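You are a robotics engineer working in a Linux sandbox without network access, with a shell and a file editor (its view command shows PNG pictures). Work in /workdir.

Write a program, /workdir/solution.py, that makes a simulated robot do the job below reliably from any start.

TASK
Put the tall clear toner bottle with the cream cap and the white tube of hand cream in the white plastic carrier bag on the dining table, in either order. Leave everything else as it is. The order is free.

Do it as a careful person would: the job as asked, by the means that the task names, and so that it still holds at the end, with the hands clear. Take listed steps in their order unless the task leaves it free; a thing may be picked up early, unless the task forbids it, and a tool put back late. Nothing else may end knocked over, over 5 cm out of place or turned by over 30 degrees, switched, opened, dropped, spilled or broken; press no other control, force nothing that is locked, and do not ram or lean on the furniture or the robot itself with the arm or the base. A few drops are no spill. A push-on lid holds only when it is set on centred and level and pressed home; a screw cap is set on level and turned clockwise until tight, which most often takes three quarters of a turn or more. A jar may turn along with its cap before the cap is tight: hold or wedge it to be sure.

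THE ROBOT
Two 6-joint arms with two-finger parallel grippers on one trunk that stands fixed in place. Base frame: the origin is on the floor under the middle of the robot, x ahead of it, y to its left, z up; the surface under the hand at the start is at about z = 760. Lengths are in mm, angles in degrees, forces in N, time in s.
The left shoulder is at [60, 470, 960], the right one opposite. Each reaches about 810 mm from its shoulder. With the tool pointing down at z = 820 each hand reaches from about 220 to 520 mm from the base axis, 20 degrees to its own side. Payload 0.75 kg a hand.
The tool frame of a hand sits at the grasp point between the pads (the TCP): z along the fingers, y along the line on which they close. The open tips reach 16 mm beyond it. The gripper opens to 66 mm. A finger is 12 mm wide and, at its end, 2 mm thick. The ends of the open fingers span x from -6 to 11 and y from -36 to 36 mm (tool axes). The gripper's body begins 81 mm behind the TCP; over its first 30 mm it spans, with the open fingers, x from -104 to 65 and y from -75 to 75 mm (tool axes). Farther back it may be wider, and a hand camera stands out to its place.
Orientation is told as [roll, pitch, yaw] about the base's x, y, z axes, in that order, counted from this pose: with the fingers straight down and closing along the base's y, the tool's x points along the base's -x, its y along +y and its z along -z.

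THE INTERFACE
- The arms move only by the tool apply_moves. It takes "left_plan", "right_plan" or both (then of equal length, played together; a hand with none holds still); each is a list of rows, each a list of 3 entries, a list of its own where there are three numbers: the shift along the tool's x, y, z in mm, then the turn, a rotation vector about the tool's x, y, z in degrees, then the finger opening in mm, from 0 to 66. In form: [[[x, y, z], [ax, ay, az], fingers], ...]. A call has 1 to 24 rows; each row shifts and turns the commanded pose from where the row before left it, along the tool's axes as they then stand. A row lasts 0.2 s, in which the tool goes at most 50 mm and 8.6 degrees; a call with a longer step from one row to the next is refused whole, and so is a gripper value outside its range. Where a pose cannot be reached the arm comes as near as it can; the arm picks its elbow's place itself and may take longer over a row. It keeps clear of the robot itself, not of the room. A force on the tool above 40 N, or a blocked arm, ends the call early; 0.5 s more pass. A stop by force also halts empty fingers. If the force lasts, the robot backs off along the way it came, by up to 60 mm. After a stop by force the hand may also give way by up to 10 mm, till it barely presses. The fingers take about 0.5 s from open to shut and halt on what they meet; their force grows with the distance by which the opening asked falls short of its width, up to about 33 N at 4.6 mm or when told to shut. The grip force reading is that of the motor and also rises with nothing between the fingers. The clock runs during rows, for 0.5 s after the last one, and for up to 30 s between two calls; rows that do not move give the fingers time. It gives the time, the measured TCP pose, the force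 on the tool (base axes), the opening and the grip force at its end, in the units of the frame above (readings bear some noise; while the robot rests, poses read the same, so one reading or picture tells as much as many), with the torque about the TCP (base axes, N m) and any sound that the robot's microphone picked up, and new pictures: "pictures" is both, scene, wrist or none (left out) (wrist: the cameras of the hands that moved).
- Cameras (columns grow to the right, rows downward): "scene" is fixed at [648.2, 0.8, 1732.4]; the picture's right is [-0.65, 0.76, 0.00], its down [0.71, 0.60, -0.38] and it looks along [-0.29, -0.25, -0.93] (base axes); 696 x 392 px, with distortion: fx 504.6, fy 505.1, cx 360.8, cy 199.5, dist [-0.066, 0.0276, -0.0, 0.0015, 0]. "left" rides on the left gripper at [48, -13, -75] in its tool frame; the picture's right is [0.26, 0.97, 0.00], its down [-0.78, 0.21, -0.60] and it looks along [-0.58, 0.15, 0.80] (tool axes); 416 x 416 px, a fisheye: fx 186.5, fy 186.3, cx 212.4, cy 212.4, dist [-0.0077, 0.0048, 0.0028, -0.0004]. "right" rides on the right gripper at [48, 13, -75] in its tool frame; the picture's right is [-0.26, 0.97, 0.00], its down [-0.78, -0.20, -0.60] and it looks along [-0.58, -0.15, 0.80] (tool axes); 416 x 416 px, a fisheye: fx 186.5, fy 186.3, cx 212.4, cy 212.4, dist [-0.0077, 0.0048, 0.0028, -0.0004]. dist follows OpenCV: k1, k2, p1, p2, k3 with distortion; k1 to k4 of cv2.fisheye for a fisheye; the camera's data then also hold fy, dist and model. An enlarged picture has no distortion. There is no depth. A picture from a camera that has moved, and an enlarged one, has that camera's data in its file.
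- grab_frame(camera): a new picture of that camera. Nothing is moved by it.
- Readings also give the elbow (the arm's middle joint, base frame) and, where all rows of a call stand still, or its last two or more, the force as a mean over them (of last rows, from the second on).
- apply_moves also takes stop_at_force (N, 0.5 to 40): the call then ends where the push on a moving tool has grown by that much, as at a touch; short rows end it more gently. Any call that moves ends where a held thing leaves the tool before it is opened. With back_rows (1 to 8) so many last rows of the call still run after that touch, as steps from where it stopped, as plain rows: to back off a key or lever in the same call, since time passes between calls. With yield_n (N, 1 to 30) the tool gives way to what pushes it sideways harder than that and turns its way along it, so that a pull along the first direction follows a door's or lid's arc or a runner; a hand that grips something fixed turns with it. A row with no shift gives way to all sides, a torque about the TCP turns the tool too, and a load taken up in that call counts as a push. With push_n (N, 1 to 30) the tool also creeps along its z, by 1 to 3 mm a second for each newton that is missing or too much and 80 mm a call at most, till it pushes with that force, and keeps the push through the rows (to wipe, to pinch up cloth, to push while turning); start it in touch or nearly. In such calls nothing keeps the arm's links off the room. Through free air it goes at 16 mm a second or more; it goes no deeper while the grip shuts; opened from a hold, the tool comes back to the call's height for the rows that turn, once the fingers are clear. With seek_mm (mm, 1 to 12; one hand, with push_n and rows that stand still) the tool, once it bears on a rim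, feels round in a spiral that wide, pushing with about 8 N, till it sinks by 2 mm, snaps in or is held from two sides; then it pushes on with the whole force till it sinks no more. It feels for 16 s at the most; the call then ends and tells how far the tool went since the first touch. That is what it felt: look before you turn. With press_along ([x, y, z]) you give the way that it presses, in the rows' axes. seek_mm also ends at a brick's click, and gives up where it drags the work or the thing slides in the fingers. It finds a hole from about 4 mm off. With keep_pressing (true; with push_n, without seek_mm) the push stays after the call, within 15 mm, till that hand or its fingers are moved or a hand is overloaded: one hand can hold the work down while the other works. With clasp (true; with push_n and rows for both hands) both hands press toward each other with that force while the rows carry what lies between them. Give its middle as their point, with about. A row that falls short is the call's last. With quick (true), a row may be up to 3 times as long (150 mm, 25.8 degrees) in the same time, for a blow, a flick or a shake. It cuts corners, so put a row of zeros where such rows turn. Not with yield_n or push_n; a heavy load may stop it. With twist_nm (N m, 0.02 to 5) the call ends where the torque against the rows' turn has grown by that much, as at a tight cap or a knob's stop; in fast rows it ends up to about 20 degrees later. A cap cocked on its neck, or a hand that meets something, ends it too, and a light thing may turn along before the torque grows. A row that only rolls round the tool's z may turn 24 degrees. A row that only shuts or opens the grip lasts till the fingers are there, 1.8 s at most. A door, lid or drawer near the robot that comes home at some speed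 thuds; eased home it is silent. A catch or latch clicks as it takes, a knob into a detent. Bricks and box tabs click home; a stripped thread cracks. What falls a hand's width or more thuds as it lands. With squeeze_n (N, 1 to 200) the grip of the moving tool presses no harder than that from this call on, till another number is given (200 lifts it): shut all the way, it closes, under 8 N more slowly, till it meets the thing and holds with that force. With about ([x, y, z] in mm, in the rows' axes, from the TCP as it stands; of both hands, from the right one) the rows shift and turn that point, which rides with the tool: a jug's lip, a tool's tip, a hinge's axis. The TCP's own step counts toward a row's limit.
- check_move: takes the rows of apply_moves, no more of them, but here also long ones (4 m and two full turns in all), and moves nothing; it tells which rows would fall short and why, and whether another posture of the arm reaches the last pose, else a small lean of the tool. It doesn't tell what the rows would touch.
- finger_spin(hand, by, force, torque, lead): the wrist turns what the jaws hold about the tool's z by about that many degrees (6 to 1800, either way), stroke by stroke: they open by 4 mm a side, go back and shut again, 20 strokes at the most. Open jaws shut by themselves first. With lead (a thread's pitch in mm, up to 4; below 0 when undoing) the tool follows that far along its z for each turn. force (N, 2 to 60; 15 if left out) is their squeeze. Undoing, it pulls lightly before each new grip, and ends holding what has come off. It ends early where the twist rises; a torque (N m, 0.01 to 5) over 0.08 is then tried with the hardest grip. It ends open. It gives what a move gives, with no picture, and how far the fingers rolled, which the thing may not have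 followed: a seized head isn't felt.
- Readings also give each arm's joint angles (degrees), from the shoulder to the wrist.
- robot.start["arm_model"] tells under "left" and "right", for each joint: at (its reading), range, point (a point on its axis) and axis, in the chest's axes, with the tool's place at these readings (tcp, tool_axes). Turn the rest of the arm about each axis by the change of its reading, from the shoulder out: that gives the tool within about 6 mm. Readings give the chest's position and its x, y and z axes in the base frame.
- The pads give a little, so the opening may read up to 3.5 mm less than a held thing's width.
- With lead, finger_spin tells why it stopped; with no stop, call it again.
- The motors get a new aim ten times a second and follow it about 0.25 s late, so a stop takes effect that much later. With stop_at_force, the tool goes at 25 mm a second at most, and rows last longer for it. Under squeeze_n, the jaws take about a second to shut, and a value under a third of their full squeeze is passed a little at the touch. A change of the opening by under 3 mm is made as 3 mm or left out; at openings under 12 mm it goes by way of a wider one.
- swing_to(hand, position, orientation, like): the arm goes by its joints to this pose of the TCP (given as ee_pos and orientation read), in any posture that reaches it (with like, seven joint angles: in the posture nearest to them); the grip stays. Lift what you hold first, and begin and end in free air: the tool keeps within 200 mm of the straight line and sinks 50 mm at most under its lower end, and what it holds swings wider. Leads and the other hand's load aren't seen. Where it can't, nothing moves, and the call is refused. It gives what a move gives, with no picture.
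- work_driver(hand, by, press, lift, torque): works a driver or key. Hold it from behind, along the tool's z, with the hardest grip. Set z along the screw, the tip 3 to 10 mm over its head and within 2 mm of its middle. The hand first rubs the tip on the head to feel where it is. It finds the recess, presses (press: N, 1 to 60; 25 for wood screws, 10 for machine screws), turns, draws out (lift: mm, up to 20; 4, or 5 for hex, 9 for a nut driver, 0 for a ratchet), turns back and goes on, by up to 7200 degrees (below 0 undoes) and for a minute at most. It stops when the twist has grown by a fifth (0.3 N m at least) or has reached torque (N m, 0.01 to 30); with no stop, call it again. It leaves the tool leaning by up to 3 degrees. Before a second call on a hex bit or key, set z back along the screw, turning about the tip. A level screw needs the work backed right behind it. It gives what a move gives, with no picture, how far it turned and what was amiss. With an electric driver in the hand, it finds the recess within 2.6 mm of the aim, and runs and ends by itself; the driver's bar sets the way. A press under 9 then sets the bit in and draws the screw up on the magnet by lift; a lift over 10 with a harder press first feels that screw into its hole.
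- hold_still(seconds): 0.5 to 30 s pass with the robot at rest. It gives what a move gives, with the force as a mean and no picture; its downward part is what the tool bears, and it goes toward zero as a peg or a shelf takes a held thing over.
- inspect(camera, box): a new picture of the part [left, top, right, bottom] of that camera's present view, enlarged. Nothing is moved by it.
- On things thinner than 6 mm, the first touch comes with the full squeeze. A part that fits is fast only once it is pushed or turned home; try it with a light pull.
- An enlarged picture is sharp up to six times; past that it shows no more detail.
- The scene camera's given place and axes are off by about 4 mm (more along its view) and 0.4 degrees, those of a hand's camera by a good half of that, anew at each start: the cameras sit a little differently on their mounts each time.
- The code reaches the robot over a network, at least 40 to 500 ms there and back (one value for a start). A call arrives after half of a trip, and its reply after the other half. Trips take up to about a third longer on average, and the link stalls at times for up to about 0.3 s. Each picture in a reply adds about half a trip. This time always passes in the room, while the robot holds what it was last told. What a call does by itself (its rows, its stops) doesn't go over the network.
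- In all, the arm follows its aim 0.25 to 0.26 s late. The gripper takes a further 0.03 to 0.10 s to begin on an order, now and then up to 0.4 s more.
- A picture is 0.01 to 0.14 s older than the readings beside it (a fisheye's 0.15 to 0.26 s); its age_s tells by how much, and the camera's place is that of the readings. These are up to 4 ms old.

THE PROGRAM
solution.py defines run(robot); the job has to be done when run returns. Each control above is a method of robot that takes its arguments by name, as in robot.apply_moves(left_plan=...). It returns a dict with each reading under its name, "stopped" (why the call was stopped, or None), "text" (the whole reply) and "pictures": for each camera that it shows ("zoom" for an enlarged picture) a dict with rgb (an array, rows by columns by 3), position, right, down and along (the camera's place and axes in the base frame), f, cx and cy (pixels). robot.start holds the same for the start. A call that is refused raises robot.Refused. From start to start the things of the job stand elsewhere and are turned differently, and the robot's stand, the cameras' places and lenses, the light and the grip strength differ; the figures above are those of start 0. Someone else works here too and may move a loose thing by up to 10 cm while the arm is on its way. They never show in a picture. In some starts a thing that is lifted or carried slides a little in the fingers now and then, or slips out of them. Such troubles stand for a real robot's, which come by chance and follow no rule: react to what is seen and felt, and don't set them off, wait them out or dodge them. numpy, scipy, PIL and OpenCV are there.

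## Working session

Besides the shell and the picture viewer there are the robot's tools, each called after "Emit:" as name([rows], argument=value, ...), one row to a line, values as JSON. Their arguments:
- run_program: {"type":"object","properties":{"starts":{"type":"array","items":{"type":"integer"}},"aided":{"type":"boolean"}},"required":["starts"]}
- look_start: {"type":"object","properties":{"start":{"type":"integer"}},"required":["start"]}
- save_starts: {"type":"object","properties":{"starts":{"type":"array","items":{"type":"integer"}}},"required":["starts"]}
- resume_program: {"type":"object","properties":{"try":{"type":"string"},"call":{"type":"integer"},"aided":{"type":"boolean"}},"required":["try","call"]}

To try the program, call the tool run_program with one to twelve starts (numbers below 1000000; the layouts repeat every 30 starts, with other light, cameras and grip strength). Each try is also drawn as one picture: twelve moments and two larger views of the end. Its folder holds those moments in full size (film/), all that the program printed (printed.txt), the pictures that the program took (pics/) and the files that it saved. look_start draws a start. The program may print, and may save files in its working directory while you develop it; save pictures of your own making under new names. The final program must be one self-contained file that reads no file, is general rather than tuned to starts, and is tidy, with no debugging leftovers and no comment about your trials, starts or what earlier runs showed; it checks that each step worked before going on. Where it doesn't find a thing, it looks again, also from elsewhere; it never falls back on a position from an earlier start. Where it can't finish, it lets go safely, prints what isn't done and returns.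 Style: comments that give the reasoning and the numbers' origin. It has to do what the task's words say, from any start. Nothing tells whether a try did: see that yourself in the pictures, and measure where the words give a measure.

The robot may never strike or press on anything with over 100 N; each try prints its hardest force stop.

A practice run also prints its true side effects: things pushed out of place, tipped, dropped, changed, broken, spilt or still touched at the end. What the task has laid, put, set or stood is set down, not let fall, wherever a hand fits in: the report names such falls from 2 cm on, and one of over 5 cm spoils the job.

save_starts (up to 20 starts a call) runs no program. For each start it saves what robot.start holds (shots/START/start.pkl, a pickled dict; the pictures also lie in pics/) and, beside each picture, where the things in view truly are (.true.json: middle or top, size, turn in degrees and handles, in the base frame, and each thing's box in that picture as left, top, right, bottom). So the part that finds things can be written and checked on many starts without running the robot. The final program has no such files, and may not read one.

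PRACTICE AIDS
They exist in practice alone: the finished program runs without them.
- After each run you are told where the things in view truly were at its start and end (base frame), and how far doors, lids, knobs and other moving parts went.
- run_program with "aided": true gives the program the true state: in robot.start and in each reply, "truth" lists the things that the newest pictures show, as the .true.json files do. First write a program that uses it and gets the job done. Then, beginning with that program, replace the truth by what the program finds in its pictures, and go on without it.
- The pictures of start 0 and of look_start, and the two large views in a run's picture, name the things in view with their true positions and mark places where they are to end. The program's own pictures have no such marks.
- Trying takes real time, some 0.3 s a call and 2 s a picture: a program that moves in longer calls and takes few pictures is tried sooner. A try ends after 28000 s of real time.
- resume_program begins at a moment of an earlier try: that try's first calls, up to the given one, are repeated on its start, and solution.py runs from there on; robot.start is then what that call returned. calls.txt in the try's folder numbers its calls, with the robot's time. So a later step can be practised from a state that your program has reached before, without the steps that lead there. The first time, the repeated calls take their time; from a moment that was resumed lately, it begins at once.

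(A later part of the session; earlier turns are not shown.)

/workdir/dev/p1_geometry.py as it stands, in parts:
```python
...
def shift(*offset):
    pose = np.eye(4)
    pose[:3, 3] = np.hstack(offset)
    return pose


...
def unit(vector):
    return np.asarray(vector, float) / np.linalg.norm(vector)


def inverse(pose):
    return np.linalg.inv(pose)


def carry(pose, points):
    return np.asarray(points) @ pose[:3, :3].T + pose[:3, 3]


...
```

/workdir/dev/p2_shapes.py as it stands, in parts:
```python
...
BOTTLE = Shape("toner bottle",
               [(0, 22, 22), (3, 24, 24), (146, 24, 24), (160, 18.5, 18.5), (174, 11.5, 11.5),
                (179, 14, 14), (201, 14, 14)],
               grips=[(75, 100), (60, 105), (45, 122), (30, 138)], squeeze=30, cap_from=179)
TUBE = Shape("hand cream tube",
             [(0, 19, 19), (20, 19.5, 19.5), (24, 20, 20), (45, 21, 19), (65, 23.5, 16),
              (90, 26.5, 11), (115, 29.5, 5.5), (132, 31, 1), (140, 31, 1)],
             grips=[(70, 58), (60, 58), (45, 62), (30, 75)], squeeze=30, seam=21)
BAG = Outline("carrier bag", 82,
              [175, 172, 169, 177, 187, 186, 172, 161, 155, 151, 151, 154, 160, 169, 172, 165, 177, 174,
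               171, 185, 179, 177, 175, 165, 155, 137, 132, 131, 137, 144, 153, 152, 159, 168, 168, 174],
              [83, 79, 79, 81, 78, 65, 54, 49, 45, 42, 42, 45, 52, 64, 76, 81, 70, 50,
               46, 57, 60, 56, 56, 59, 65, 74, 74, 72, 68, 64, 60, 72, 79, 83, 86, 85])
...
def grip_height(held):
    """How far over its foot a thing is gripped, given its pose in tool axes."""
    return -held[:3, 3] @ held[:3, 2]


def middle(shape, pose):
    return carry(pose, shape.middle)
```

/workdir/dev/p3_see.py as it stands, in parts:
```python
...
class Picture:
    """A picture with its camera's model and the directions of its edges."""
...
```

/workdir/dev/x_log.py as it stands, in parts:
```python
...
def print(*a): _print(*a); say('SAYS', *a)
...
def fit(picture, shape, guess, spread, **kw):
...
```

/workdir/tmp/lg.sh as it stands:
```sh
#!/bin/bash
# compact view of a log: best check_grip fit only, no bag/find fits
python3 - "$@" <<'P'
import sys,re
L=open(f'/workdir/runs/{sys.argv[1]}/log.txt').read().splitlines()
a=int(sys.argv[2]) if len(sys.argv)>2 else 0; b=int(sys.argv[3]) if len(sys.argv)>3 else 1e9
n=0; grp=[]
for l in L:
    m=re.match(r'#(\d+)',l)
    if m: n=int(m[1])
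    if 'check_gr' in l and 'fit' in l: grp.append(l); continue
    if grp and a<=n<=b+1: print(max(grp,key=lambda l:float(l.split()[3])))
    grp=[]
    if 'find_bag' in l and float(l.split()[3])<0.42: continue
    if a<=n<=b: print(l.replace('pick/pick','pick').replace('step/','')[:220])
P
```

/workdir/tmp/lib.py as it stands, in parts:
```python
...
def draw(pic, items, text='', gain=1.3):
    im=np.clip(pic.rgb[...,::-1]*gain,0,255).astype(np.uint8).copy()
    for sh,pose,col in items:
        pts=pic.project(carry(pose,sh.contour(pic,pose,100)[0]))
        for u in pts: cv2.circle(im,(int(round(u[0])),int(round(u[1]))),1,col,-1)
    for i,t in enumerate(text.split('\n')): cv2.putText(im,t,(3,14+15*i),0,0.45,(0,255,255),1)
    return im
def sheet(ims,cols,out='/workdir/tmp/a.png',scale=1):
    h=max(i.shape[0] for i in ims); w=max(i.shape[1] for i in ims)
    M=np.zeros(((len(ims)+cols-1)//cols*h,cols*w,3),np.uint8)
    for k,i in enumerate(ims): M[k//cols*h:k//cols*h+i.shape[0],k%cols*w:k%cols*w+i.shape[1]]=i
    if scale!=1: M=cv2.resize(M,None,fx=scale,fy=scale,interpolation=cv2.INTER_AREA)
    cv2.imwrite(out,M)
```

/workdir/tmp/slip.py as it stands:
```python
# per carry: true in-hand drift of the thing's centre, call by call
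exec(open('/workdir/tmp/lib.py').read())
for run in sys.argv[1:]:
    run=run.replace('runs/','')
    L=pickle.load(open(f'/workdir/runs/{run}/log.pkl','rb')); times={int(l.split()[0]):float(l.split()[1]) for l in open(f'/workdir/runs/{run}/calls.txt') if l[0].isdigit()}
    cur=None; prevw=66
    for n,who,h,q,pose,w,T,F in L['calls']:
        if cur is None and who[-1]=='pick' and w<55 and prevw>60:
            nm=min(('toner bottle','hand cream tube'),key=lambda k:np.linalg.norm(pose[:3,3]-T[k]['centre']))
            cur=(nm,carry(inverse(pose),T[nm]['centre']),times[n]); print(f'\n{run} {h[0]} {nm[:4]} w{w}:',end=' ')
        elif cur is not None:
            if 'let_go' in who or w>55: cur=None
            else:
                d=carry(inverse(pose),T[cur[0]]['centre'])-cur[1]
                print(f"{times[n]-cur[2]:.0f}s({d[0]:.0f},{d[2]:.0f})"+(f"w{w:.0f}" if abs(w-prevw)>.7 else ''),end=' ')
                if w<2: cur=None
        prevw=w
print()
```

```bash
cd /workdir && python3 tmp/slip.py runs/017_start{2,4,7,25,28} | cut -c1-260; echo; bash tmp/lg.sh 017_start4 | grep -E "PICK|lay_in|let_go|SAYS|recover|cal " | cut -c1-190
```

```text
017_start2 r tone w42.7: 1s(-0,0) 2s(-0,0) 6s(-0,2) 9s(1,2) 12s(4,-2) 13s(4,-4) 16s(5,-3) 17s(6,-4) 19s(5,-3) 20s(9,-5) 21s(10,-4) 22s(10,-4) 
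017_start2 l hand w36.0: 1s(-1,-1) 2s(-1,0) 6s(-1,-1)w34 7s(-1,-1) 9s(1,-2)w33 10s(-0,-3) 11s(1,-2) 12s(0,-2) 13s(0,-2) 14s(1,-2) 15s(-0,-2) 16s(0,-2) 
017_start2 r hand w38.9: 1s(14,4)w40 2s(14,4)w38 5s(62,43)w10 8s(64,42) 9s(63,41) 10s(64,40) 11s(65,34) 12s(64,34) 13s(65,34) 14s(63,40) 16s(62,41) 17s(64,41) 18s(64,41) 19s(63,36) 20s(63,34) 20s(64,34) 22s(62,40) 23s(62,41) 24s(62,41) 25s(63,41) 26s(63,35) 27
017_start4 r hand w36.4: 2s(1,0) 3s(-0,0) 8s(-0,1) 11s(-7,6) 14s(-11,11) 17s(-13,11) 21s(-13,11) 22s(-14,12) 23s(-13,12) 25s(-13,9) 26s(-13,10) 28s(-15,8) 29s(-14,5) 
017_start4 r tone w42.2: 2s(-0,0) 4s(35,3)w39 9s(31,-1) 12s(30,-6) 15s(28,-3) 18s(26,2) 20s(26,2) 23s(26,3) 25s(27,2) 26s(27,2) 28s(27,0) 29s(26,-2) 30s(27,-4) 32s(28,-9)w37 34s(28,-8) 35s(28,-12) 37s(29,-12) 38s(28,-11) 
017_start7 r hand w32.5: 1s(1,-0) 2s(-0,-0) 7s(4,-2)w31 11s(14,-9)w28 16s(16,-7) 17s(15,-6) 20s(16,-6) 22s(16,-5) 23s(15,-3) 25s(14,-1) 26s(14,-2) 27s(14,-1) 
017_start7 r tone w42.9: 1s(0,-0) 2s(1,-0) 7s(3,-2) 10s(7,-7) 13s(10,-7) 15s(10,-5) 19s(10,-6) 20s(10,-6) 21s(10,-5) 22s(10,-4) 24s(9,-3) 25s(5,-4) 
017_start25 r hand w39.2: 1s(0,-0) 2s(-0,-0) 7s(-4,1) 10s(-4,2) 12s(0,2) 14s(1,2) 16s(1,3) 17s(-0,1) 19s(-1,0) 20s(-2,-1) 
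017_start25 r tone w42.0: 1s(-1,0) 2s(-0,0) 6s(-3,1) 9s(-7,2) 12s(-11,5) 15s(-11,8) 18s(-5,9) 19s(-5,10) 21s(-5,10) 23s(-5,10) 24s(-5,10) 25s(-7,10) 26s(-7,10) 28s(-7,10) 29s(-8,9) 30s(-9,8) 31s(-9,7) 32s(-8,8) 
017_start28 r tone w42.3: 2s(0,-0) 3s(0,-0) 7s(-1,0) 10s(-2,3) 14s(-5,4) 15s(-5,5) 19s(-5,5) 20s(-6,4) 21s(-5,3) 22s(-5,3) 24s(-6,3) 26s(-6,2) 27s(-5,2) 28s(-5,1) 
017_start28 r hand w33.6: 2s(0,-0) 3s(-1,-0) 8s(-1,-1) 11s(-2,0) 14s(-3,-0) 16s(-3,-1) 20s(-4,-1) 21s(-5,0) 22s(-5,1) 24s(-3,-1) 26s(-3,-0) 28s(-3,-0) 

PICK right hand cream tube [446 94 760] standing angle 70 h 57 across 55 q [56 54 79 0 -23 0] cost 0.16
     cal right [ 0.7 -0.1  0.  -1.4 -0.6 -0.6] [1.9 4.  0.2]
     cal right [ 1.8 -0.1 -0.1 -4.2 -0.9 -0.4] [-4.  10.4  0.3]
     cal right [ 1.8 -0.  -0.1 -4.  -1.  -0.8] [-4.3  9.7  0.2]
#27 t52 lay_in_b/carry_to r11 w36.4 [466 77 1060] d[-7 14 -178] F11 han[473 64 1073]t10
#28 t55 lay_in_b/carry_to r11 w36.0 [536 -98 1055] d[-61 168 38] F12 han[546 -114 1064]t42
#29 t59 lay_in_b/carry_to r11 w35.7 [526 -301 1088] d[14 194 -5] F10 han[530 -320 1095]t52
#30 t62 lay_in_b/carry_to r10 w35.7 [619 -270 926] d[-96 -30 182] F28 han[623 -291 934]t52
#32 t65 lay_in_b r7 w35.7 [623 -260 842] d[-1 -10 87] F8 han[627 -281 849]t52 pla[694 -247 805]
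#33 t67 lay_in_b r1 w35.7 [619 -260 832] d[5 -1 7] F4 han[622 -282 839]t52 pla[693 -247 805]
#34 t68 lay_in_b r1 w35.7 [617 -262 832] d[2 -1 2] F25 han[620 -283 839]t52
#35 t69 lay_in_b r3 w35.7 [613 -234 829] d[5 -30 8] F27 han[617 -256 835]t61 pla[693 -247 804]
#36 t70 lay_in_b r1 w35.7 [614 -235 824] d[4 -1 7] F26 han[617 -257 829]t62 pla[692 -247 803]
#37 t72 lay_in_b r3 w35.7 [612 -211 812] d[4 -27 12] F9 han[616 -235 815]t73 pla[686 -243 802]
#38 t74 lay_in_b r4 w35.7 [612 -210 786] d[0 -6 23] F8 han[617 -234 786]t86 pla[683 -244 799]
#39 t76 lay_in_b/let_go r3 w49.3 [611 -210 784] d[-1 -5 -3] F9 han[612 -236 780]t90 pla[681 -244 798]
#40 t77 let_go/withdraw r2 w49.6 [606 -214 784] d[5 -1 -3] F27 han[606 -240 780]t90 pla[674 -250 798]
#41 t78 let_go/withdraw r2 w49.6 [609 -214 803] d[1 -3 0] F24 han[613 -239 783]t87 pla[675 -249 798]
#42 t80 let_go/withdraw r3 w49.6 [605 -225 833] d[9 8 -8] F26 han[597 -246 773]t98 pla[673 -252 797]
#43 t81 let_go/withdraw r4 w49.6 [592 -247 890] d[16 17 -35] F25 han[597 -247 773]t99
     fit lay_in_b han 0.18 moved [-25 5 2] err [-9 28 17]
PICK right toner bottle [552 -10 760] standing angle 75 h 99 across 78 q [53 53 74 69 -42 -50] cost 1.23
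     cal right [ 1.8  0.  -0.1 -4.  -1.  -0.8] [-4.6 10.2  0.2]
     cal right [ 1.7 -0.   0.1 -3.8 -1.5 -1.2] [-5.8  9.   0.2]
#69 t131 lay_in_b/carry_to r11 w39.4 [568 27 967] d[-11 -38 -45] F11 ton[558 21 933]t20
#70 t134 lay_in_b/carry_to r13 w38.8 [569 2 973] d[4 21 27] F12 ton[542 -3 952]t39
#71 t138 lay_in_b/carry_to r11 w38.8 [585 -123 960] d[-8 121 51] F11 ton[555 -118 951]t48
#72 t141 lay_in_b/carry_to r11 w38.8 [590 -310 1004] d[4 183 -8] F11 ton[581 -286 991]t37
#73 t142 lay_in_b/carry_to r4 w38.8 [627 -301 968] d[-38 -13 64] F29 ton[619 -277 955]t38
#75 t145 lay_in_b r1 w38.8 [633 -302 972] d[-1 0 1] F30 ton[626 -278 957]t38
#76 t147 lay_in_b r7 w38.4 [635 -292 873] d[3 -10 103] F8 ton[628 -267 859]t36 han[593 -247 773]t99 pla[672 -252 797]
#77 t148 lay_in_b r1 w38.4 [631 -293 865] d[4 -2 6] F11 ton[624 -268 851]t36 han[585 -249 773]t99 pla[667 -252 797]
#78 t150 lay_in_b r3 w38.4 [628 -262 850] d[2 -36 14] F29 ton[621 -234 842]t47 han[605 -233 773]t99 pla[675 -188 797]
#79 t151 lay_in_b r1 w38.4 [627 -257 846] d[1 -4 -1] F3 ton[619 -229 841]t49 han[608 -229 773]t99 pla[672 -173 796]
#80 t153 lay_in_b r3 w38.4 [622 -228 828] d[3 -30 13] F26 ton[615 -199 829]t60 han[605 -192 773]t98 pla[649 -119 799]
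#81 t155 lay_in_b r3 w37.4 [620 -201 812] d[1 -25 10] F6 ton[612 -172 822]t67 han[605 -192 773]t99 pla[650 -118 795]
#82 t156 lay_in_b r1 w37.4 [622 -206 811] d[0 0 -2] F9 ton[613 -177 820]t66 han[605 -193 773]t99 pla[650 -119 794]
#83 t158 lay_in_b r4 w37.4 [627 -210 801] d[-7 -3 5] F24 ton[620 -184 821]t81 han[613 -190 774]t98 pla[650 -116 794]
#84 t159 lay_in_b r2 w37.4 [628 -210 801] d[-5 -6 -17] F26 ton[619 -184 821]t81 pla[652 -116 793]
#85 t160 lay_in_b r2 w37.4 [627 -210 801] d[-12 -6 -32] F28 ton[619 -184 820]t81 pla[652 -116 792]
#86 t162 lay_in_b/let_go r3 w50.0 [629 -211 803] d[-19 -5 -49] F27 ton[631 -169 809]t74 han[610 -191 775]t96 pla[660 -114 794]
#87 t164 let_go/withdraw r3 w51.3 [614 -213 792] d[-4 -4 -38] F5 ton[642 -147 796]t78 han[603 -185 773]t98 pla[664 -114 792]
#88 t165 let_go/withdraw r3 w51.3 [614 -214 792] d[-3 -2 -6] F20 ton[661 -127 786]t80 han[600 -183 773]t98 pla[667 -112 787]
SAYS Looking again, because the right hand does not get where it is sent.
#89 t167 recover/withdraw r4 w51.3 [618 -223 851] d[4 6 -34] F26 ton[662 -124 785]t82 han[599 -184 773]t98 pla[667 -111 786]
#90 t169 recover/withdraw r4 w51.3 [597 -241 904] d[25 13 -33] F24 ton[662 -123 785]t82
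SAYS Both things are in the bag.
```

```bash
cd /workdir && bash tmp/lg.sh 017_start25 | grep -E "PICK|lay_in|let_go|SAYS|recover|find_bag" | cut -c1-190
```

```text
     fit survey/find_bag car 0.77 moved [2 -1 0] err [-12 1 0]
PICK right hand cream tube [433 1 760] standing angle 70 h 57 across 32 q [52 44 103 0 -36 0] cost 0.06
#29 t43 lay_in_b/carry_to r13 w39.2 [487 -38 953] d[-52 50 -79] F16 han[498 -43 968]t28
#30 t46 lay_in_b/carry_to r11 w39.2 [533 -154 958] d[-42 117 -7] F22 han[546 -161 970]t53
#31 t49 lay_in_b/carry_to r10 w39.2 [557 -230 929] d[-21 74 28] F26 han[567 -239 940]t54
#33 t50 lay_in_b r1 w39.2 [563 -232 928] d[-2 -1 0] F19 han[572 -240 938]t54
#34 t52 lay_in_b r7 w39.2 [564 -223 836] d[3 -11 89] F7 han[572 -232 846]t54 pla[644 -197 805]
#35 t54 lay_in_b r3 w39.2 [554 -196 820] d[9 -29 11] F3 han[564 -207 830]t63 pla[638 -193 804]
#36 t55 lay_in_b r4 w39.2 [550 -173 806] d[4 -27 10] F7 han[561 -186 813]t75 pla[633 -188 801]
#37 t56 lay_in_b r4 w39.2 [551 -170 781] d[0 -6 19] F12 han[562 -186 786]t87 pla[628 -183 795]
#38 t59 lay_in_b/let_go r3 w53.1 [552 -170 783] d[-3 -4 -10] F4 han[567 -189 774]t97 pla[623 -186 793]
#39 t60 let_go/withdraw r2 w53.1 [545 -174 782] d[4 0 -9] F23 han[560 -193 774]t97 pla[616 -188 793]
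#40 t61 let_go/withdraw r2 w53.2 [546 -175 795] d[1 0 -2] F23 han[559 -193 774]t98 pla[615 -189 793]
#41 t62 let_go/withdraw r3 w53.2 [549 -184 830] d[3 9 -16] F23 han[560 -193 773]t98 pla[615 -188 793]
#42 t63 let_go/withdraw r4 w53.2 [542 -204 886] d[10 19 -39] F19
     fit lay_in_b han 0.33 moved [-9 5 1] err [-14 15 16]
     fit survey/find_bag car 0.65 moved [-2 -1 0] err [-22 2 0]
     fit survey/find_bag car 0.59 moved [-39 10 0] err [-22 2 0]
PICK right toner bottle [246 119 760] standing angle 75 h 99 across 42 q [54 60 59 83 72 -117] cost 2.16
#72 t108 lay_in_b/carry_to r11 w42.0 [274 78 912] d[-31 46 13] F10 ton[287 74 914]t34
#73 t110 lay_in_b/carry_to r11 w42.0 [335 15 904] d[-60 64 35] F18 ton[347 11 908]t66
#74 t113 lay_in_b/carry_to r11 w42.0 [405 -65 910] d[-69 79 15] F10 ton[415 -67 915]t81
#75 t116 lay_in_b/carry_to r11 w42.0 [477 -156 945] d[-68 91 -13] F10 ton[484 -156 949]t69
#76 t119 lay_in_b/carry_to r11 w42.0 [532 -253 1008] d[-53 94 -42] F11 ton[539 -250 1012]t48
#77 t120 lay_in_b/carry_to r4 w42.0 [556 -243 969] d[-24 -15 60] F27 ton[563 -241 973]t49
#79 t122 lay_in_b r1 w42.0 [562 -246 967] d[-2 -1 3] F14 ton[569 -243 971]t50
#80 t124 lay_in_b r7 w42.0 [560 -239 873] d[4 -10 97] F6 ton[566 -237 876]t50
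#81 t125 lay_in_b r1 w42.0 [560 -239 865] d[1 -3 1] F8 ton[566 -237 869]t51 han[559 -193 773]t98 pla[615 -188 792]
#82 t126 lay_in_b r3 w41.7 [554 -204 839] d[6 -35 20] F24 ton[561 -204 843]t72 han[541 -138 773]t99 pla[597 -136 792]
#83 t127 lay_in_b r3 w41.7 [547 -170 826] d[6 -31 10] F24 ton[555 -171 830]t80 han[534 -99 773]t98 pla[590 -99 792]
#84 t129 lay_in_b r3 w41.7 [548 -146 814] d[1 -22 10] F8 ton[555 -147 818]t89 han[533 -75 773]t98 pla[590 -75 791]
#85 t130 lay_in_b r1 w41.7 [547 -150 810] d[0 2 -3] F8 ton[555 -152 814]t90 han[533 -76 773]t98 pla[590 -76 791]
#86 t131 lay_in_b r4 w41.6 [548 -151 789] d[-1 -3 16] F19 ton[556 -155 794]t102 han[534 -74 773]t98 pla[588 -78 793]
#87 t132 lay_in_b r1 w41.4 [548 -151 789] d[-2 -6 -11] F20 pla[589 -78 792]
#88 t133 lay_in_b r1 w41.4 [548 -151 789] d[-3 -8 -15] F23 han[534 -74 773]t99 pla[589 -78 791]
#89 t134 lay_in_b/let_go r3 w55.0 [546 -154 783] d[-3 -8 -14] F8 ton[547 -158 794]t101 han[533 -74 773]t98 pla[588 -79 791]
#90 t135 let_go/withdraw r2 w55.3 [539 -157 782] d[3 -3 -14] F23 ton[541 -161 793]t101 han[531 -76 773]t98 pla[585 -84 791]
#91 t136 let_go/withdraw r2 w55.4 [545 -156 804] d[-1 -5 -8] F14 ton[552 -159 794]t102 pla[587 -82 791]
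#92 t138 let_go/withdraw r3 w55.4 [542 -164 838] d[9 7 -15] F25 ton[516 -173 785]t91 pla[582 -88 789]
#93 t139 let_go/withdraw r4 w55.4 [530 -181 894] d[14 15 -39] F21 ton[515 -174 784]t90 han[533 -76 773]t98 pla[582 -88 788]
     fit lay_in_b ton 0.24 moved [-14 -1 2] err [19 20 11]
     fit survey/find_bag car 0.52 moved [2 0 0] err [-25 -2 0]
SAYS Both things are in the bag.
```

```bash
cd /workdir && cat > tmp/v7.py <<'P'
exec(open('/workdir/tmp/lib.py').read())
ims=[]
for run in sys.argv[1:]:
    L=pickle.load(open(f'runs/{run}/log.pkl','rb'))
    for d,sc,B,T,todo in L.get('bags',[])[:2]:
        p=Picture(d,1.5); im=draw(p,[(BAG,B,(0,0,255))],run+' '+str(len(todo)),1.0)
        s=400/max(im.shape[:2]); ims.append(cv2.resize(im,None,fx=s,fy=s,interpolation=cv2.INTER_AREA))
sheet(ims,4)
P
python3 tmp/v7.py 017_start25 017_start4 017_start3 017_start21 017_start7 017_start26
```

```text
(no output)
```

View /workdir/tmp/a.png

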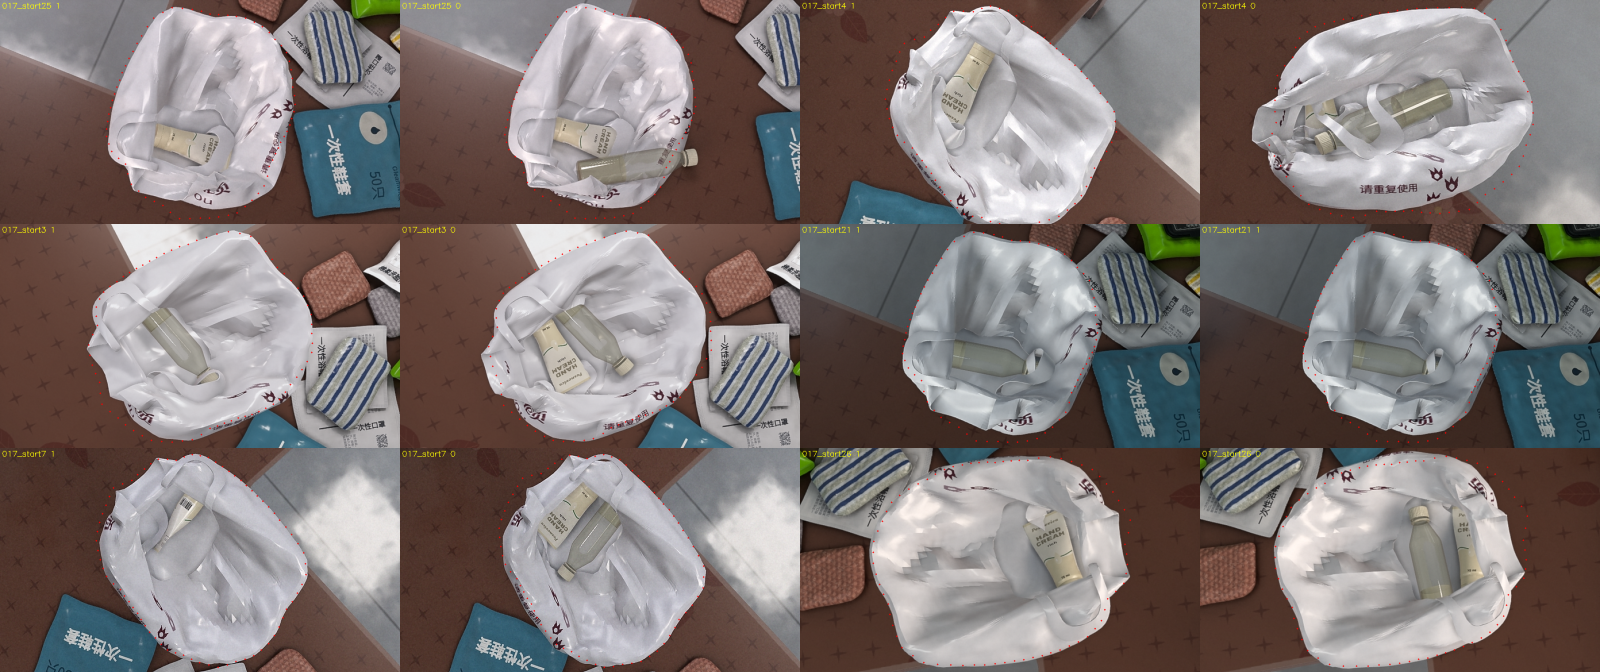

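```bash
cd /workdir && bash tmp/lg.sh 017_start2 100 128 | cut -c1-250; bash tmp/lg.sh 017_start9 0 32 | cut -c1-200;  bash tmp/lg.sh 017_start4 64 76 | cut -c1-200
```

```text
#101 t146 pick r1 w65.8 [407 18 845] d[-8 -8 3] F15
     fit pick/sight han 0.76 moved [1 2 -1] err [0 2 1]
#103 t147 pick r2 w65.8 [421 40 835] d[-14 -20 7] F15
     fit pick/sight han 0.69 moved [0 1 1] err [-1 3 2]
#105 t149 pick r4 w65.8 [446 75 818] d[-27 -34 11] F18
#106 t150 pick r3 w38.9 [447 75 818] d[-3 1 -4] F14 han[445 69 830]t0
#107 t152 pick/withdraw r3 w39.6 [443 72 832] d[1 3 -18] F21 han[441 65 830]t0
#108 t152 pick/withdraw r2 w38.4 [443 76 856] d[-2 0 -1] F22 han[441 69 853]t1
     fit pick/check_gr han 0.60 moved [14 -3 0] s 70 off [3 -2 -8] ang 20 err [-2 1 3]
#110 t156 lay_in_b/carry_to r11 w10.3 [460 57 894] d[-15 20 -13] F5 han[456 64 832]t11 stopped in row 5 (right hand): the held thing left the tool; the commanded pose is now the measured one
SAYS Looking again, because the right arm stopped in row 5 (right hand): the held thing left the tool; the commanded pose is now the measured one.
     fit recover/check_gr han 0.15 moved [8 -3 -1] s 141 off [23 -10 -44] ang 27 err [-34 -44 -8]
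#112 t158 recover/set_down r5 w10.3 [451 82 895] d[7 -23 0] F17 han[459 90 832]t12
#113 t159 recover/set_down r1 w10.3 [452 84 893] d[-1 -1 -9] F17 han[460 92 832]t10
#114 t160 recover/set_down r1 w10.3 [453 85 894] d[-2 0 -18] F17 han[460 93 832]t10
#115 t162 recover/set_down r5 w10.3 [457 93 891] d[-8 -9 -24] F29 han[463 98 831]t5
#116 t163 recover/set_down r2 w10.3 [457 93 891] d[-9 -12 -67] F30
#117 t163 recover/set_down r1 w10.3 [457 93 891] d[-11 -17 -80] F29
SAYS Looking again, because the right hand does not get where it is sent.
#118 t164 recover/withdraw r3 w10.3 [453 85 893] d[-7 -11 -82] F18 han[460 93 832]t9
     fit recover/check_gr han 0.13 moved [4 -4 2] s 142 off [15 -12 -35] ang 21 err [-24 -39 -13]
#120 t166 recover/set_down r1 w10.3 [452 83 893] d[-7 -10 -42] F18 han[460 92 832]t10
#121 t167 recover/set_down r1 w10.3 [452 84 894] d[-8 -11 -46] F17
#122 t168 recover/set_down r1 w10.3 [453 84 894] d[-7 -10 -46] F14 han[459 92 832]t10
#123 t169 recover/set_down r4 w10.6 [455 90 891] d[-11 -15 -45] F34 han[462 96 832]t6
#124 t170 recover/set_down r1 w10.6 [456 91 891] d[-11 -16 -80] F34 han[462 97 832]t5
#125 t171 recover/set_down r1 w10.3 [456 91 890] d[-10 -15 -80] F32 han[462 97 831]t5
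SAYS Looking again, because the right hand does not get where it is sent.
#126 t172 recover/withdraw r3 w10.6 [452 86 892] d[-6 -10 -82] F18 han[460 93 832]t9
     fit recover/check_gr han 0.13 moved [3 -4 2] s 142 off [15 -12 -34] ang 21 err [-25 -38 -14]
#128 t174 recover/set_down r1 w10.6 [452 84 893] d[-5 -9 -42] F18 han[459 92 832]t10
#1 t3 park/travel l11 w66.0 [389 363 1110] d[-115 -270 -7] F18 ton[434 20 859]t0 han[410 139 830]t0 pla[644 -247 806]
#2 t6 park/travel l10 w66.0 [301 561 1094] d[85 -198 22] F14
#3 t9 park/travel r11 w66.0 [374 -431 1082] d[-57 274 -37] F15
#4 t11 park/travel r7 w66.0 [302 -561 1096] d[71 131 -8] F13
     fit survey/find_bag car 0.66 moved [-2 1 0] err [-1 8 0]
     fit survey/find ton 0.77 moved [3 -3 0] err [-6 7 0]
     fit survey/find han 0.69 moved [1 -3 0] err [-9 8 0]
PICK right toner bottle [428 27 760] standing angle 75 h 99 across 36 q [54 41 101 0 -37 0] cost 0.00
#8 t22 take_bea/travel r11 w66.0 [509 -293 1068] d[-210 -267 32] F17
     fit take_bea/sight car 0.50 moved [6 -4 2] err [5 3 2]
     cal right [-0.5  0.  -0.   1.5  0.3  0.2] [-1.7  0.4 -0.1]
#10 t25 take_bea/travel r10 w66.0 [302 -145 1038] d[210 -147 29] F13
     fit take_bea/confirm_ ton 0.85 moved [0 0 0] err [-7 7 0]
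     fit take_bea/sight ton 0.26 moved [7 3 -3] err [0 10 -3]
     cal right [-0.2  0.   0.1  1.2  0.2  0.5] [-3.2 -1.  -0.1]
#13 t30 pick/travel r11 w66.0 [362 -61 946] d[-63 -86 94] F14
#14 t32 pick/travel r6 w66.0 [377 -42 884] d[-11 -16 59] F13
     fit pick/confirm_ ton 0.85 moved [0 0 0] err [-7 7 0]
     fit pick/sight ton 0.19 moved [1 -5 1] err [-6 2 1]
SAYS Looking again, because the right hand does not see the toner bottle where it was.
#17 t37 park/travel r17 w66.0 [468 -208 1038] d[-95 170 -157] F10
#18 t40 park/travel r11 w66.0 [433 -447 1050] d[36 242 3] F10
#19 t43 park/travel r9 w66.0 [299 -561 1091] d[135 114 -28] F10
     fit survey/find_bag car 0.67 moved [-2 1 0] err [-1 8 0]
     fit survey/find_bag car 0.67 moved [0 0 0] err [-1 8 0]
     fit survey/find ton 0.77 moved [3 -3 0] err [-6 7 0]
     fit survey/find han 0.70 moved [1 -3 0] err [-9 8 0]
PICK right toner bottle [428 27 760] standing angle 75 h 99 across 37 q [53 41 100 0 -36 0] cost 0.00
#23 t52 take_bea/travel r11 w66.0 [388 -338 1047] d[-93 -225 52] F8
#24 t55 take_bea/travel r8 w66.0 [301 -145 1044] d[90 -193 0] F9
     fit take_bea/confirm_ ton 0.85 moved [0 0 0] err [-7 7 0]
     fit take_bea/sight ton 0.24 moved [5 4 -2] err [-2 11 -2]
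     cal right [-0.2 -0.   0.1  1.3  0.1  0.6] [-3.9 -2.3 -0.1]
#27 t59 pick/travel r11 w66.0 [363 -60 947] d[-62 -87 93] F14
#28 t61 pick/travel r6 w66.0 [377 -41 885] d[-12 -16 62] F13
     fit pick/confirm_ ton 0.85 moved [0 0 0] err [-7 7 0]
     fit pick/sight ton 0.19 moved [0 -6 2] err [-7 1 2]
SAYS Looking again, because the right hand does not see the toner bottle where it was.
#31 t67 park/travel r17 w66.0 [469 -209 1038] d[-96 172 -155] F10
#32 t70 park/travel r11 w66.0 [432 -449 1051] d[38 243 3] F10
#64 t121 pick r3 w65.6 [555 -8 861] d[-40 -12 7] F11
#65 t122 pick r3 w42.2 [556 -8 861] d[1 -3 -4] F11 ton[556 -19 859]t0
#66 t124 pick/withdraw r3 w42.2 [553 -12 870] d[5 1 -13] F26 ton[554 -24 868]t3
#67 t126 pick/withdraw r3 w39.4 [554 -10 897] d[2 -3 -1] F16 ton[549 -24 861]t11
     fit pick/check_gr ton 0.14 moved [6 1 5] s 129 off [4 -1 -11] ang 18 err [-4 11 6]
#69 t131 lay_in_b/carry_to r11 w39.4 [568 27 967] d[-11 -38 -45] F11 ton[558 21 933]t20
#70 t134 lay_in_b/carry_to r13 w38.8 [569 2 973] d[4 21 27] F12 ton[542 -3 952]t39
#71 t138 lay_in_b/carry_to r11 w38.8 [585 -123 960] d[-8 121 51] F11 ton[555 -118 951]t48
#72 t141 lay_in_b/carry_to r11 w38.8 [590 -310 1004] d[4 183 -8] F11 ton[581 -286 991]t37
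#73 t142 lay_in_b/carry_to r4 w38.8 [627 -301 968] d[-38 -13 64] F29 ton[619 -277 955]t38
     fit carry_to/check_gr ton 0.16 moved [-11 1 10] s 139 off [7 0 -18] ang 21 err [-5 15 -2]
#75 t145 lay_in_b r1 w38.8 [633 -302 972] d[-1 0 1] F30 ton[626 -278 957]t38
#76 t147 lay_in_b r7 w38.4 [635 -292 873] d[3 -10 103] F8 ton[628 -267 859]t36 han[593 -247 773]t99 pla[672 -252 797]
```

```bash
cd /workdir && cat > tmp/v8.py <<'P'
exec(open('/workdir/tmp/lib.py').read())
ims=[]
for run,step in [('017_start9',1),('017_start4',1),('017_start2',1),('017_start21',1)]:
    L=pickle.load(open(f'runs/{run}/log.pkl','rb')); last=None; k=0
    best={}
    for who,name,d,guess,spread,kw,score,pose,T,tool,w in L['fits']:
        if d.get('model')=='fisheye' and who[-1] in('sight','check_grip') and (name=='toner bottle' or run=='017_start2' and w<15):
            key=d['rgb'].tobytes()[200000:200100]
            if key not in best or best[key][0]<score: best[key]=(score,who,name,d,pose)
    sel=list(best.values())
    sel={'017_start9':sel[:2],'017_start4':[sel[1],sel[3],sel[4],sel[5]],'017_start2':[sel[1],sel[4],sel[6]],'017_start21':[sel[1],sel[3],sel[4]]}[run]
    for score,who,name,d,pose in sel:
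        p=Picture(d); ims.append(draw(p,[(BOTTLE if name[0]=='t' else TUBE,pose,(0,0,255))],f'{run} {who[-1]} {score:.2f}',1.3))
sheet(ims,4)
P
python3 tmp/v8.py
```

```text
Traceback (most recent call last):
  File "/workdir/tmp/v8.py", line 11, in <module>
    sel={'017_start9':sel[:2],'017_start4':[sel[1],sel[3],sel[4],sel[5]],'017_start2':[sel[1],sel[4],sel[6]],'017_start21':[sel[1],sel[3],sel[4]]}[run]
                                                                                                     ~~~^^^
IndexError: list index out of range
```

View /workdir/tmp/a.png

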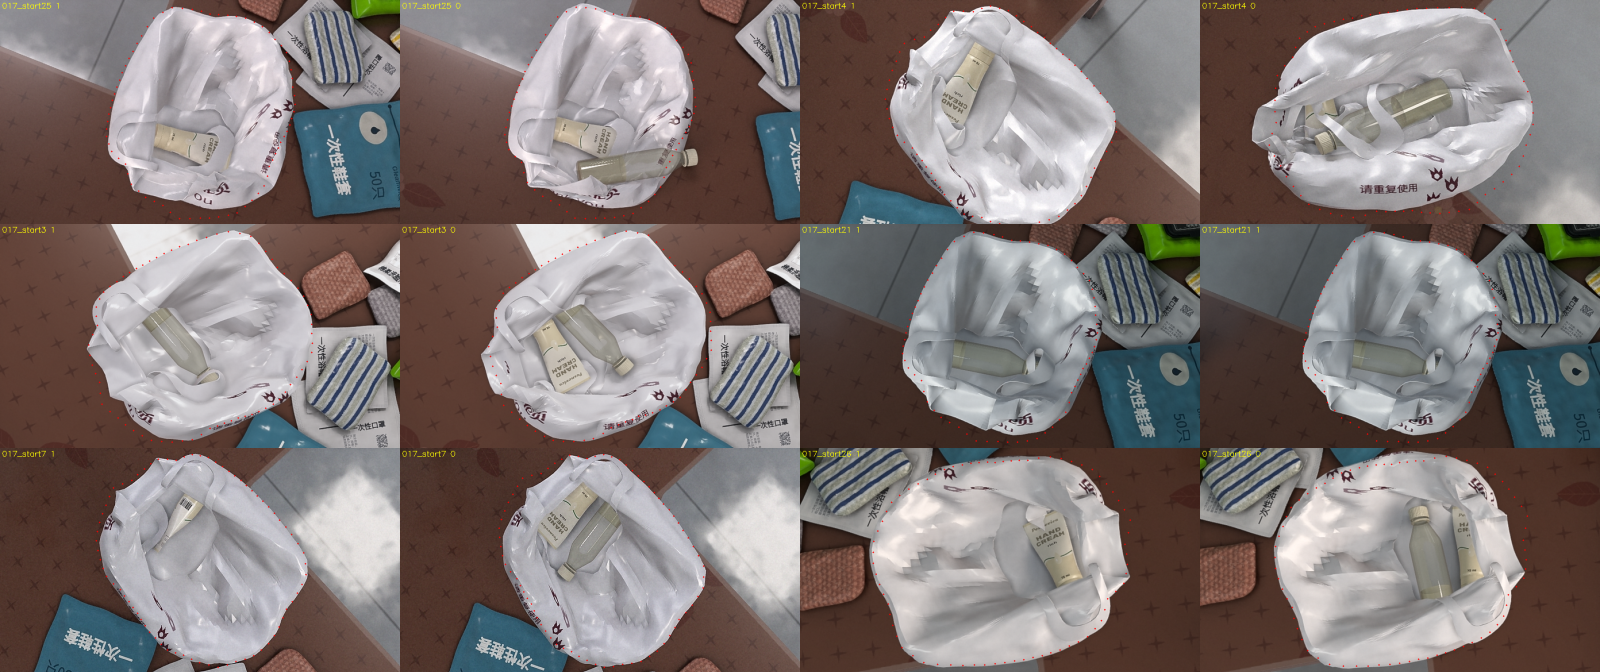

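```bash
cd /workdir && sed -i "s/key=d\['rgb'\].tobytes()\[200000:200100\]/key=hash(d['rgb'].tobytes())/; s/sel={'017_start9.*/sel=[sel[i] for i in {'017_start9':[0,1],'017_start4':[1,3,4,5],'017_start2':[1,4,6],'017_start21':[1,3,4]}[run] if i<len(sel)]/" tmp/v8.py && python3 tmp/v8.py
```

```text
(no output)
```

View /workdir/tmp/a.png

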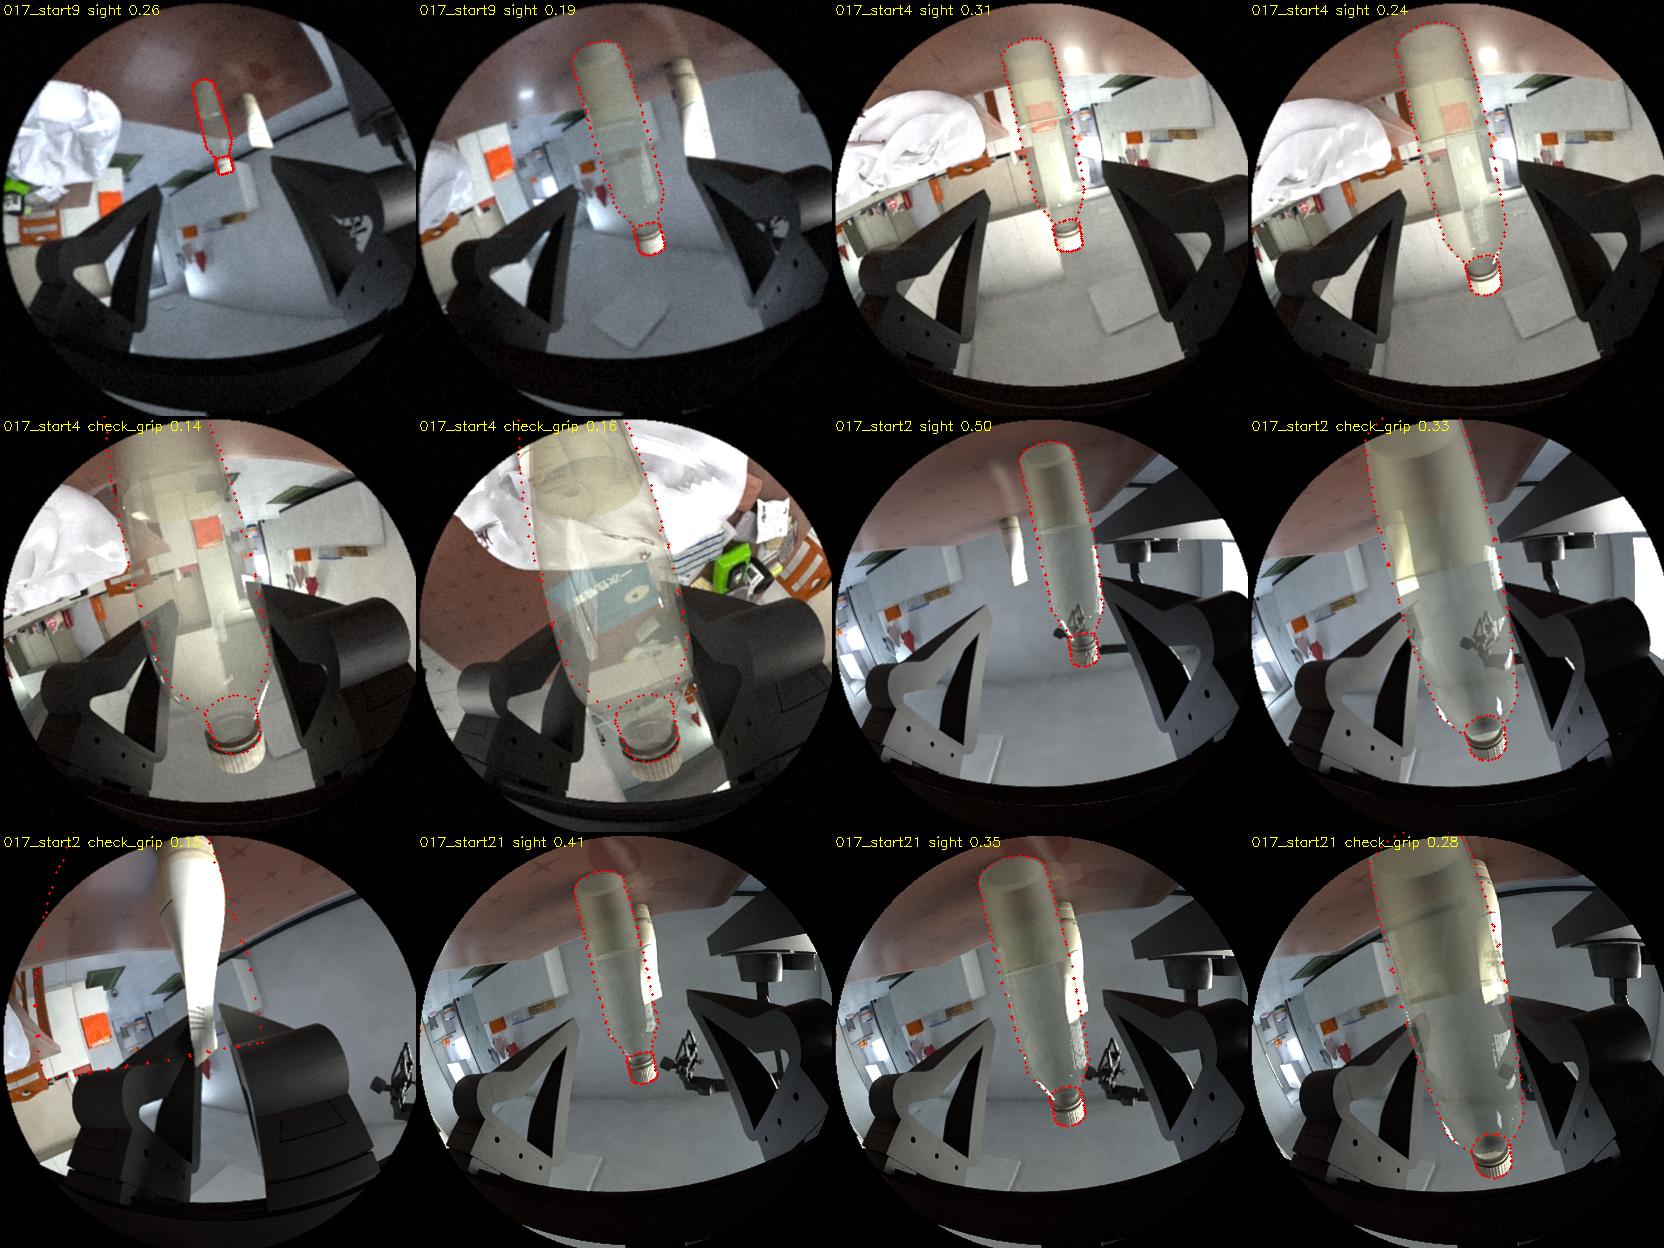

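```bash
cd /workdir && cat > tmp/g1.py <<'P'
# edge-scale study on logged wrist sightings: score at the right place vs. best score beside it
exec(open('/workdir/tmp/lib.py').read())
data=[]
for f in sorted(glob.glob('runs/01[57]_start*/log.pkl')):
    L=pickle.load(open(f,'rb')); k=0
    for who,name,d,guess,spread,kw,score,pose,T,tool,w in L['fits']:
        if who[-1]=='sight' and name=='toner bottle' and k<4:
            k+=1; data.append((f[5:-8],k,d,guess,spread,pose,score))
print(len(data))
data=[x for x in data if x[1] in (1,2,4)]
for grain in (1,1.5,2,3):
    R={1:[],2:[],4:[]}
    for run,k,d,guess,spread,pose,score in data:
        p=Picture(d,grain)
        s,P=fit(p,BOTTLE,guess,spread,draws=4000)
        side=unit(np.cross(Z,pose[:3,3]-p.eye))
        s2,_=fit(p,BOTTLE,shift(side*(-110 if k==1 else -75))@guess,spread,draws=2000)
        R[k].append((s,s2,np.linalg.norm(middle(BOTTLE,P)-middle(BOTTLE,pose))))
    for k,r in R.items():
        r=np.array(r); print(grain,k,'true',np.round(np.percentile(r[:,0],[0,10,50,100])*100),'false',np.round(np.percentile(r[:,1],[50,90,100])*100),'margin min',round((r[:,0]-r[:,1]).min(),2),'moved',np.percentile(r[:,2],[50,90,100]),flush=True)
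P
time python3 tmp/g1.py
```

```text
72
1 1 true [22. 27. 49. 81.] false [11. 17. 22.] margin min 0.14 moved [1.9 4.7 7.7]
1 2 true [20. 30. 41. 60.] false [ 8. 13. 14.] margin min 0.13 moved [0.5 1.  1.4]
1 4 true [19. 25. 35. 48.] false [ 5. 11. 13.] margin min 0.13 moved [0.3 1.1 2.5]
1.5 1 true [24. 31. 48. 81.] false [13. 18. 24.] margin min 0.14 moved [ 4.   7.7 10.3]
1.5 2 true [24. 33. 42. 63.] false [10. 14. 18.] margin min 0.17 moved [0.4 1.4 2.4]
1.5 4 true [24. 29. 39. 51.] false [ 6. 12. 16.] margin min 0.17 moved [0.5 1.  1.9]
2 1 true [24. 33. 46. 80.] false [12. 19. 25.] margin min 0.13 moved [ 4.   8.7 17.4]
2 2 true [26. 34. 44. 63.] false [10. 15. 19.] margin min 0.19 moved [0.8 1.4 1.7]
2 4 true [27. 30. 40. 52.] false [ 5. 12. 18.] margin min 0.2 moved [0.6 1.3 7.6]
3 1 true [20. 29. 43. 73.] false [11. 24. 25.] margin min 0.07 moved [ 5.1 11.1 13.1]
3 2 true [29. 32. 40. 61.] false [ 9. 15. 19.] margin min 0.19 moved [1.2 2.  3.9]
3 4 true [29. 31. 38. 54.] false [ 6. 12. 19.] margin min 0.19 moved [1.1 8.  8.8]
real	1m3.881s
user	1m2.421s
sys	0m1.623s
```

```bash
cd /workdir && cat > tmp/g2.py <<'P'
exec(open('/workdir/tmp/lib.py').read())
D=[]
for f in sorted(glob.glob('runs/01[457]_start*/log.pkl')):
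    L=pickle.load(open(f,'rb')); seen=set()
    for who,name,d,guess,spread,kw,score,pose,T,tool,w in L['fits']:
        key=hash(d['rgb'].tobytes())
        if who[-1]=='check_grip' and key not in seen and name in T and w>3:
            seen.add(key); D.append((f[5:-8],name,d,guess,w,who[-2],carry(inverse(tool),T[name]['centre']),T[name].get('tilt')))
pickle.dump(D,open('tmp/inhand.pkl','wb')); print(len(D))
B=[x for x in D if x[1]=='toner bottle']
ims=[]
for run,name,d,guess,w,who,c,tilt in B[::4][:12]:
    p=Picture(d,2); s,P=fit(p,BOTTLE,guess,[10,1.5,8,1,8,1.5],pivot=np.zeros(3),draws=6000)
    im=draw(p,[(BOTTLE,P,(0,0,255)),(BOTTLE,guess,(0,255,0))],f'{run} {s:.2f} s{grip_height(guess):.0f}->{grip_height(P):.0f}',1.3)
    ims.append(cv2.resize(im[:,70:330],None,fx=1.25,fy=1.25))
sheet(ims,6)
P
python3 tmp/g2.py
```

```text
121
```

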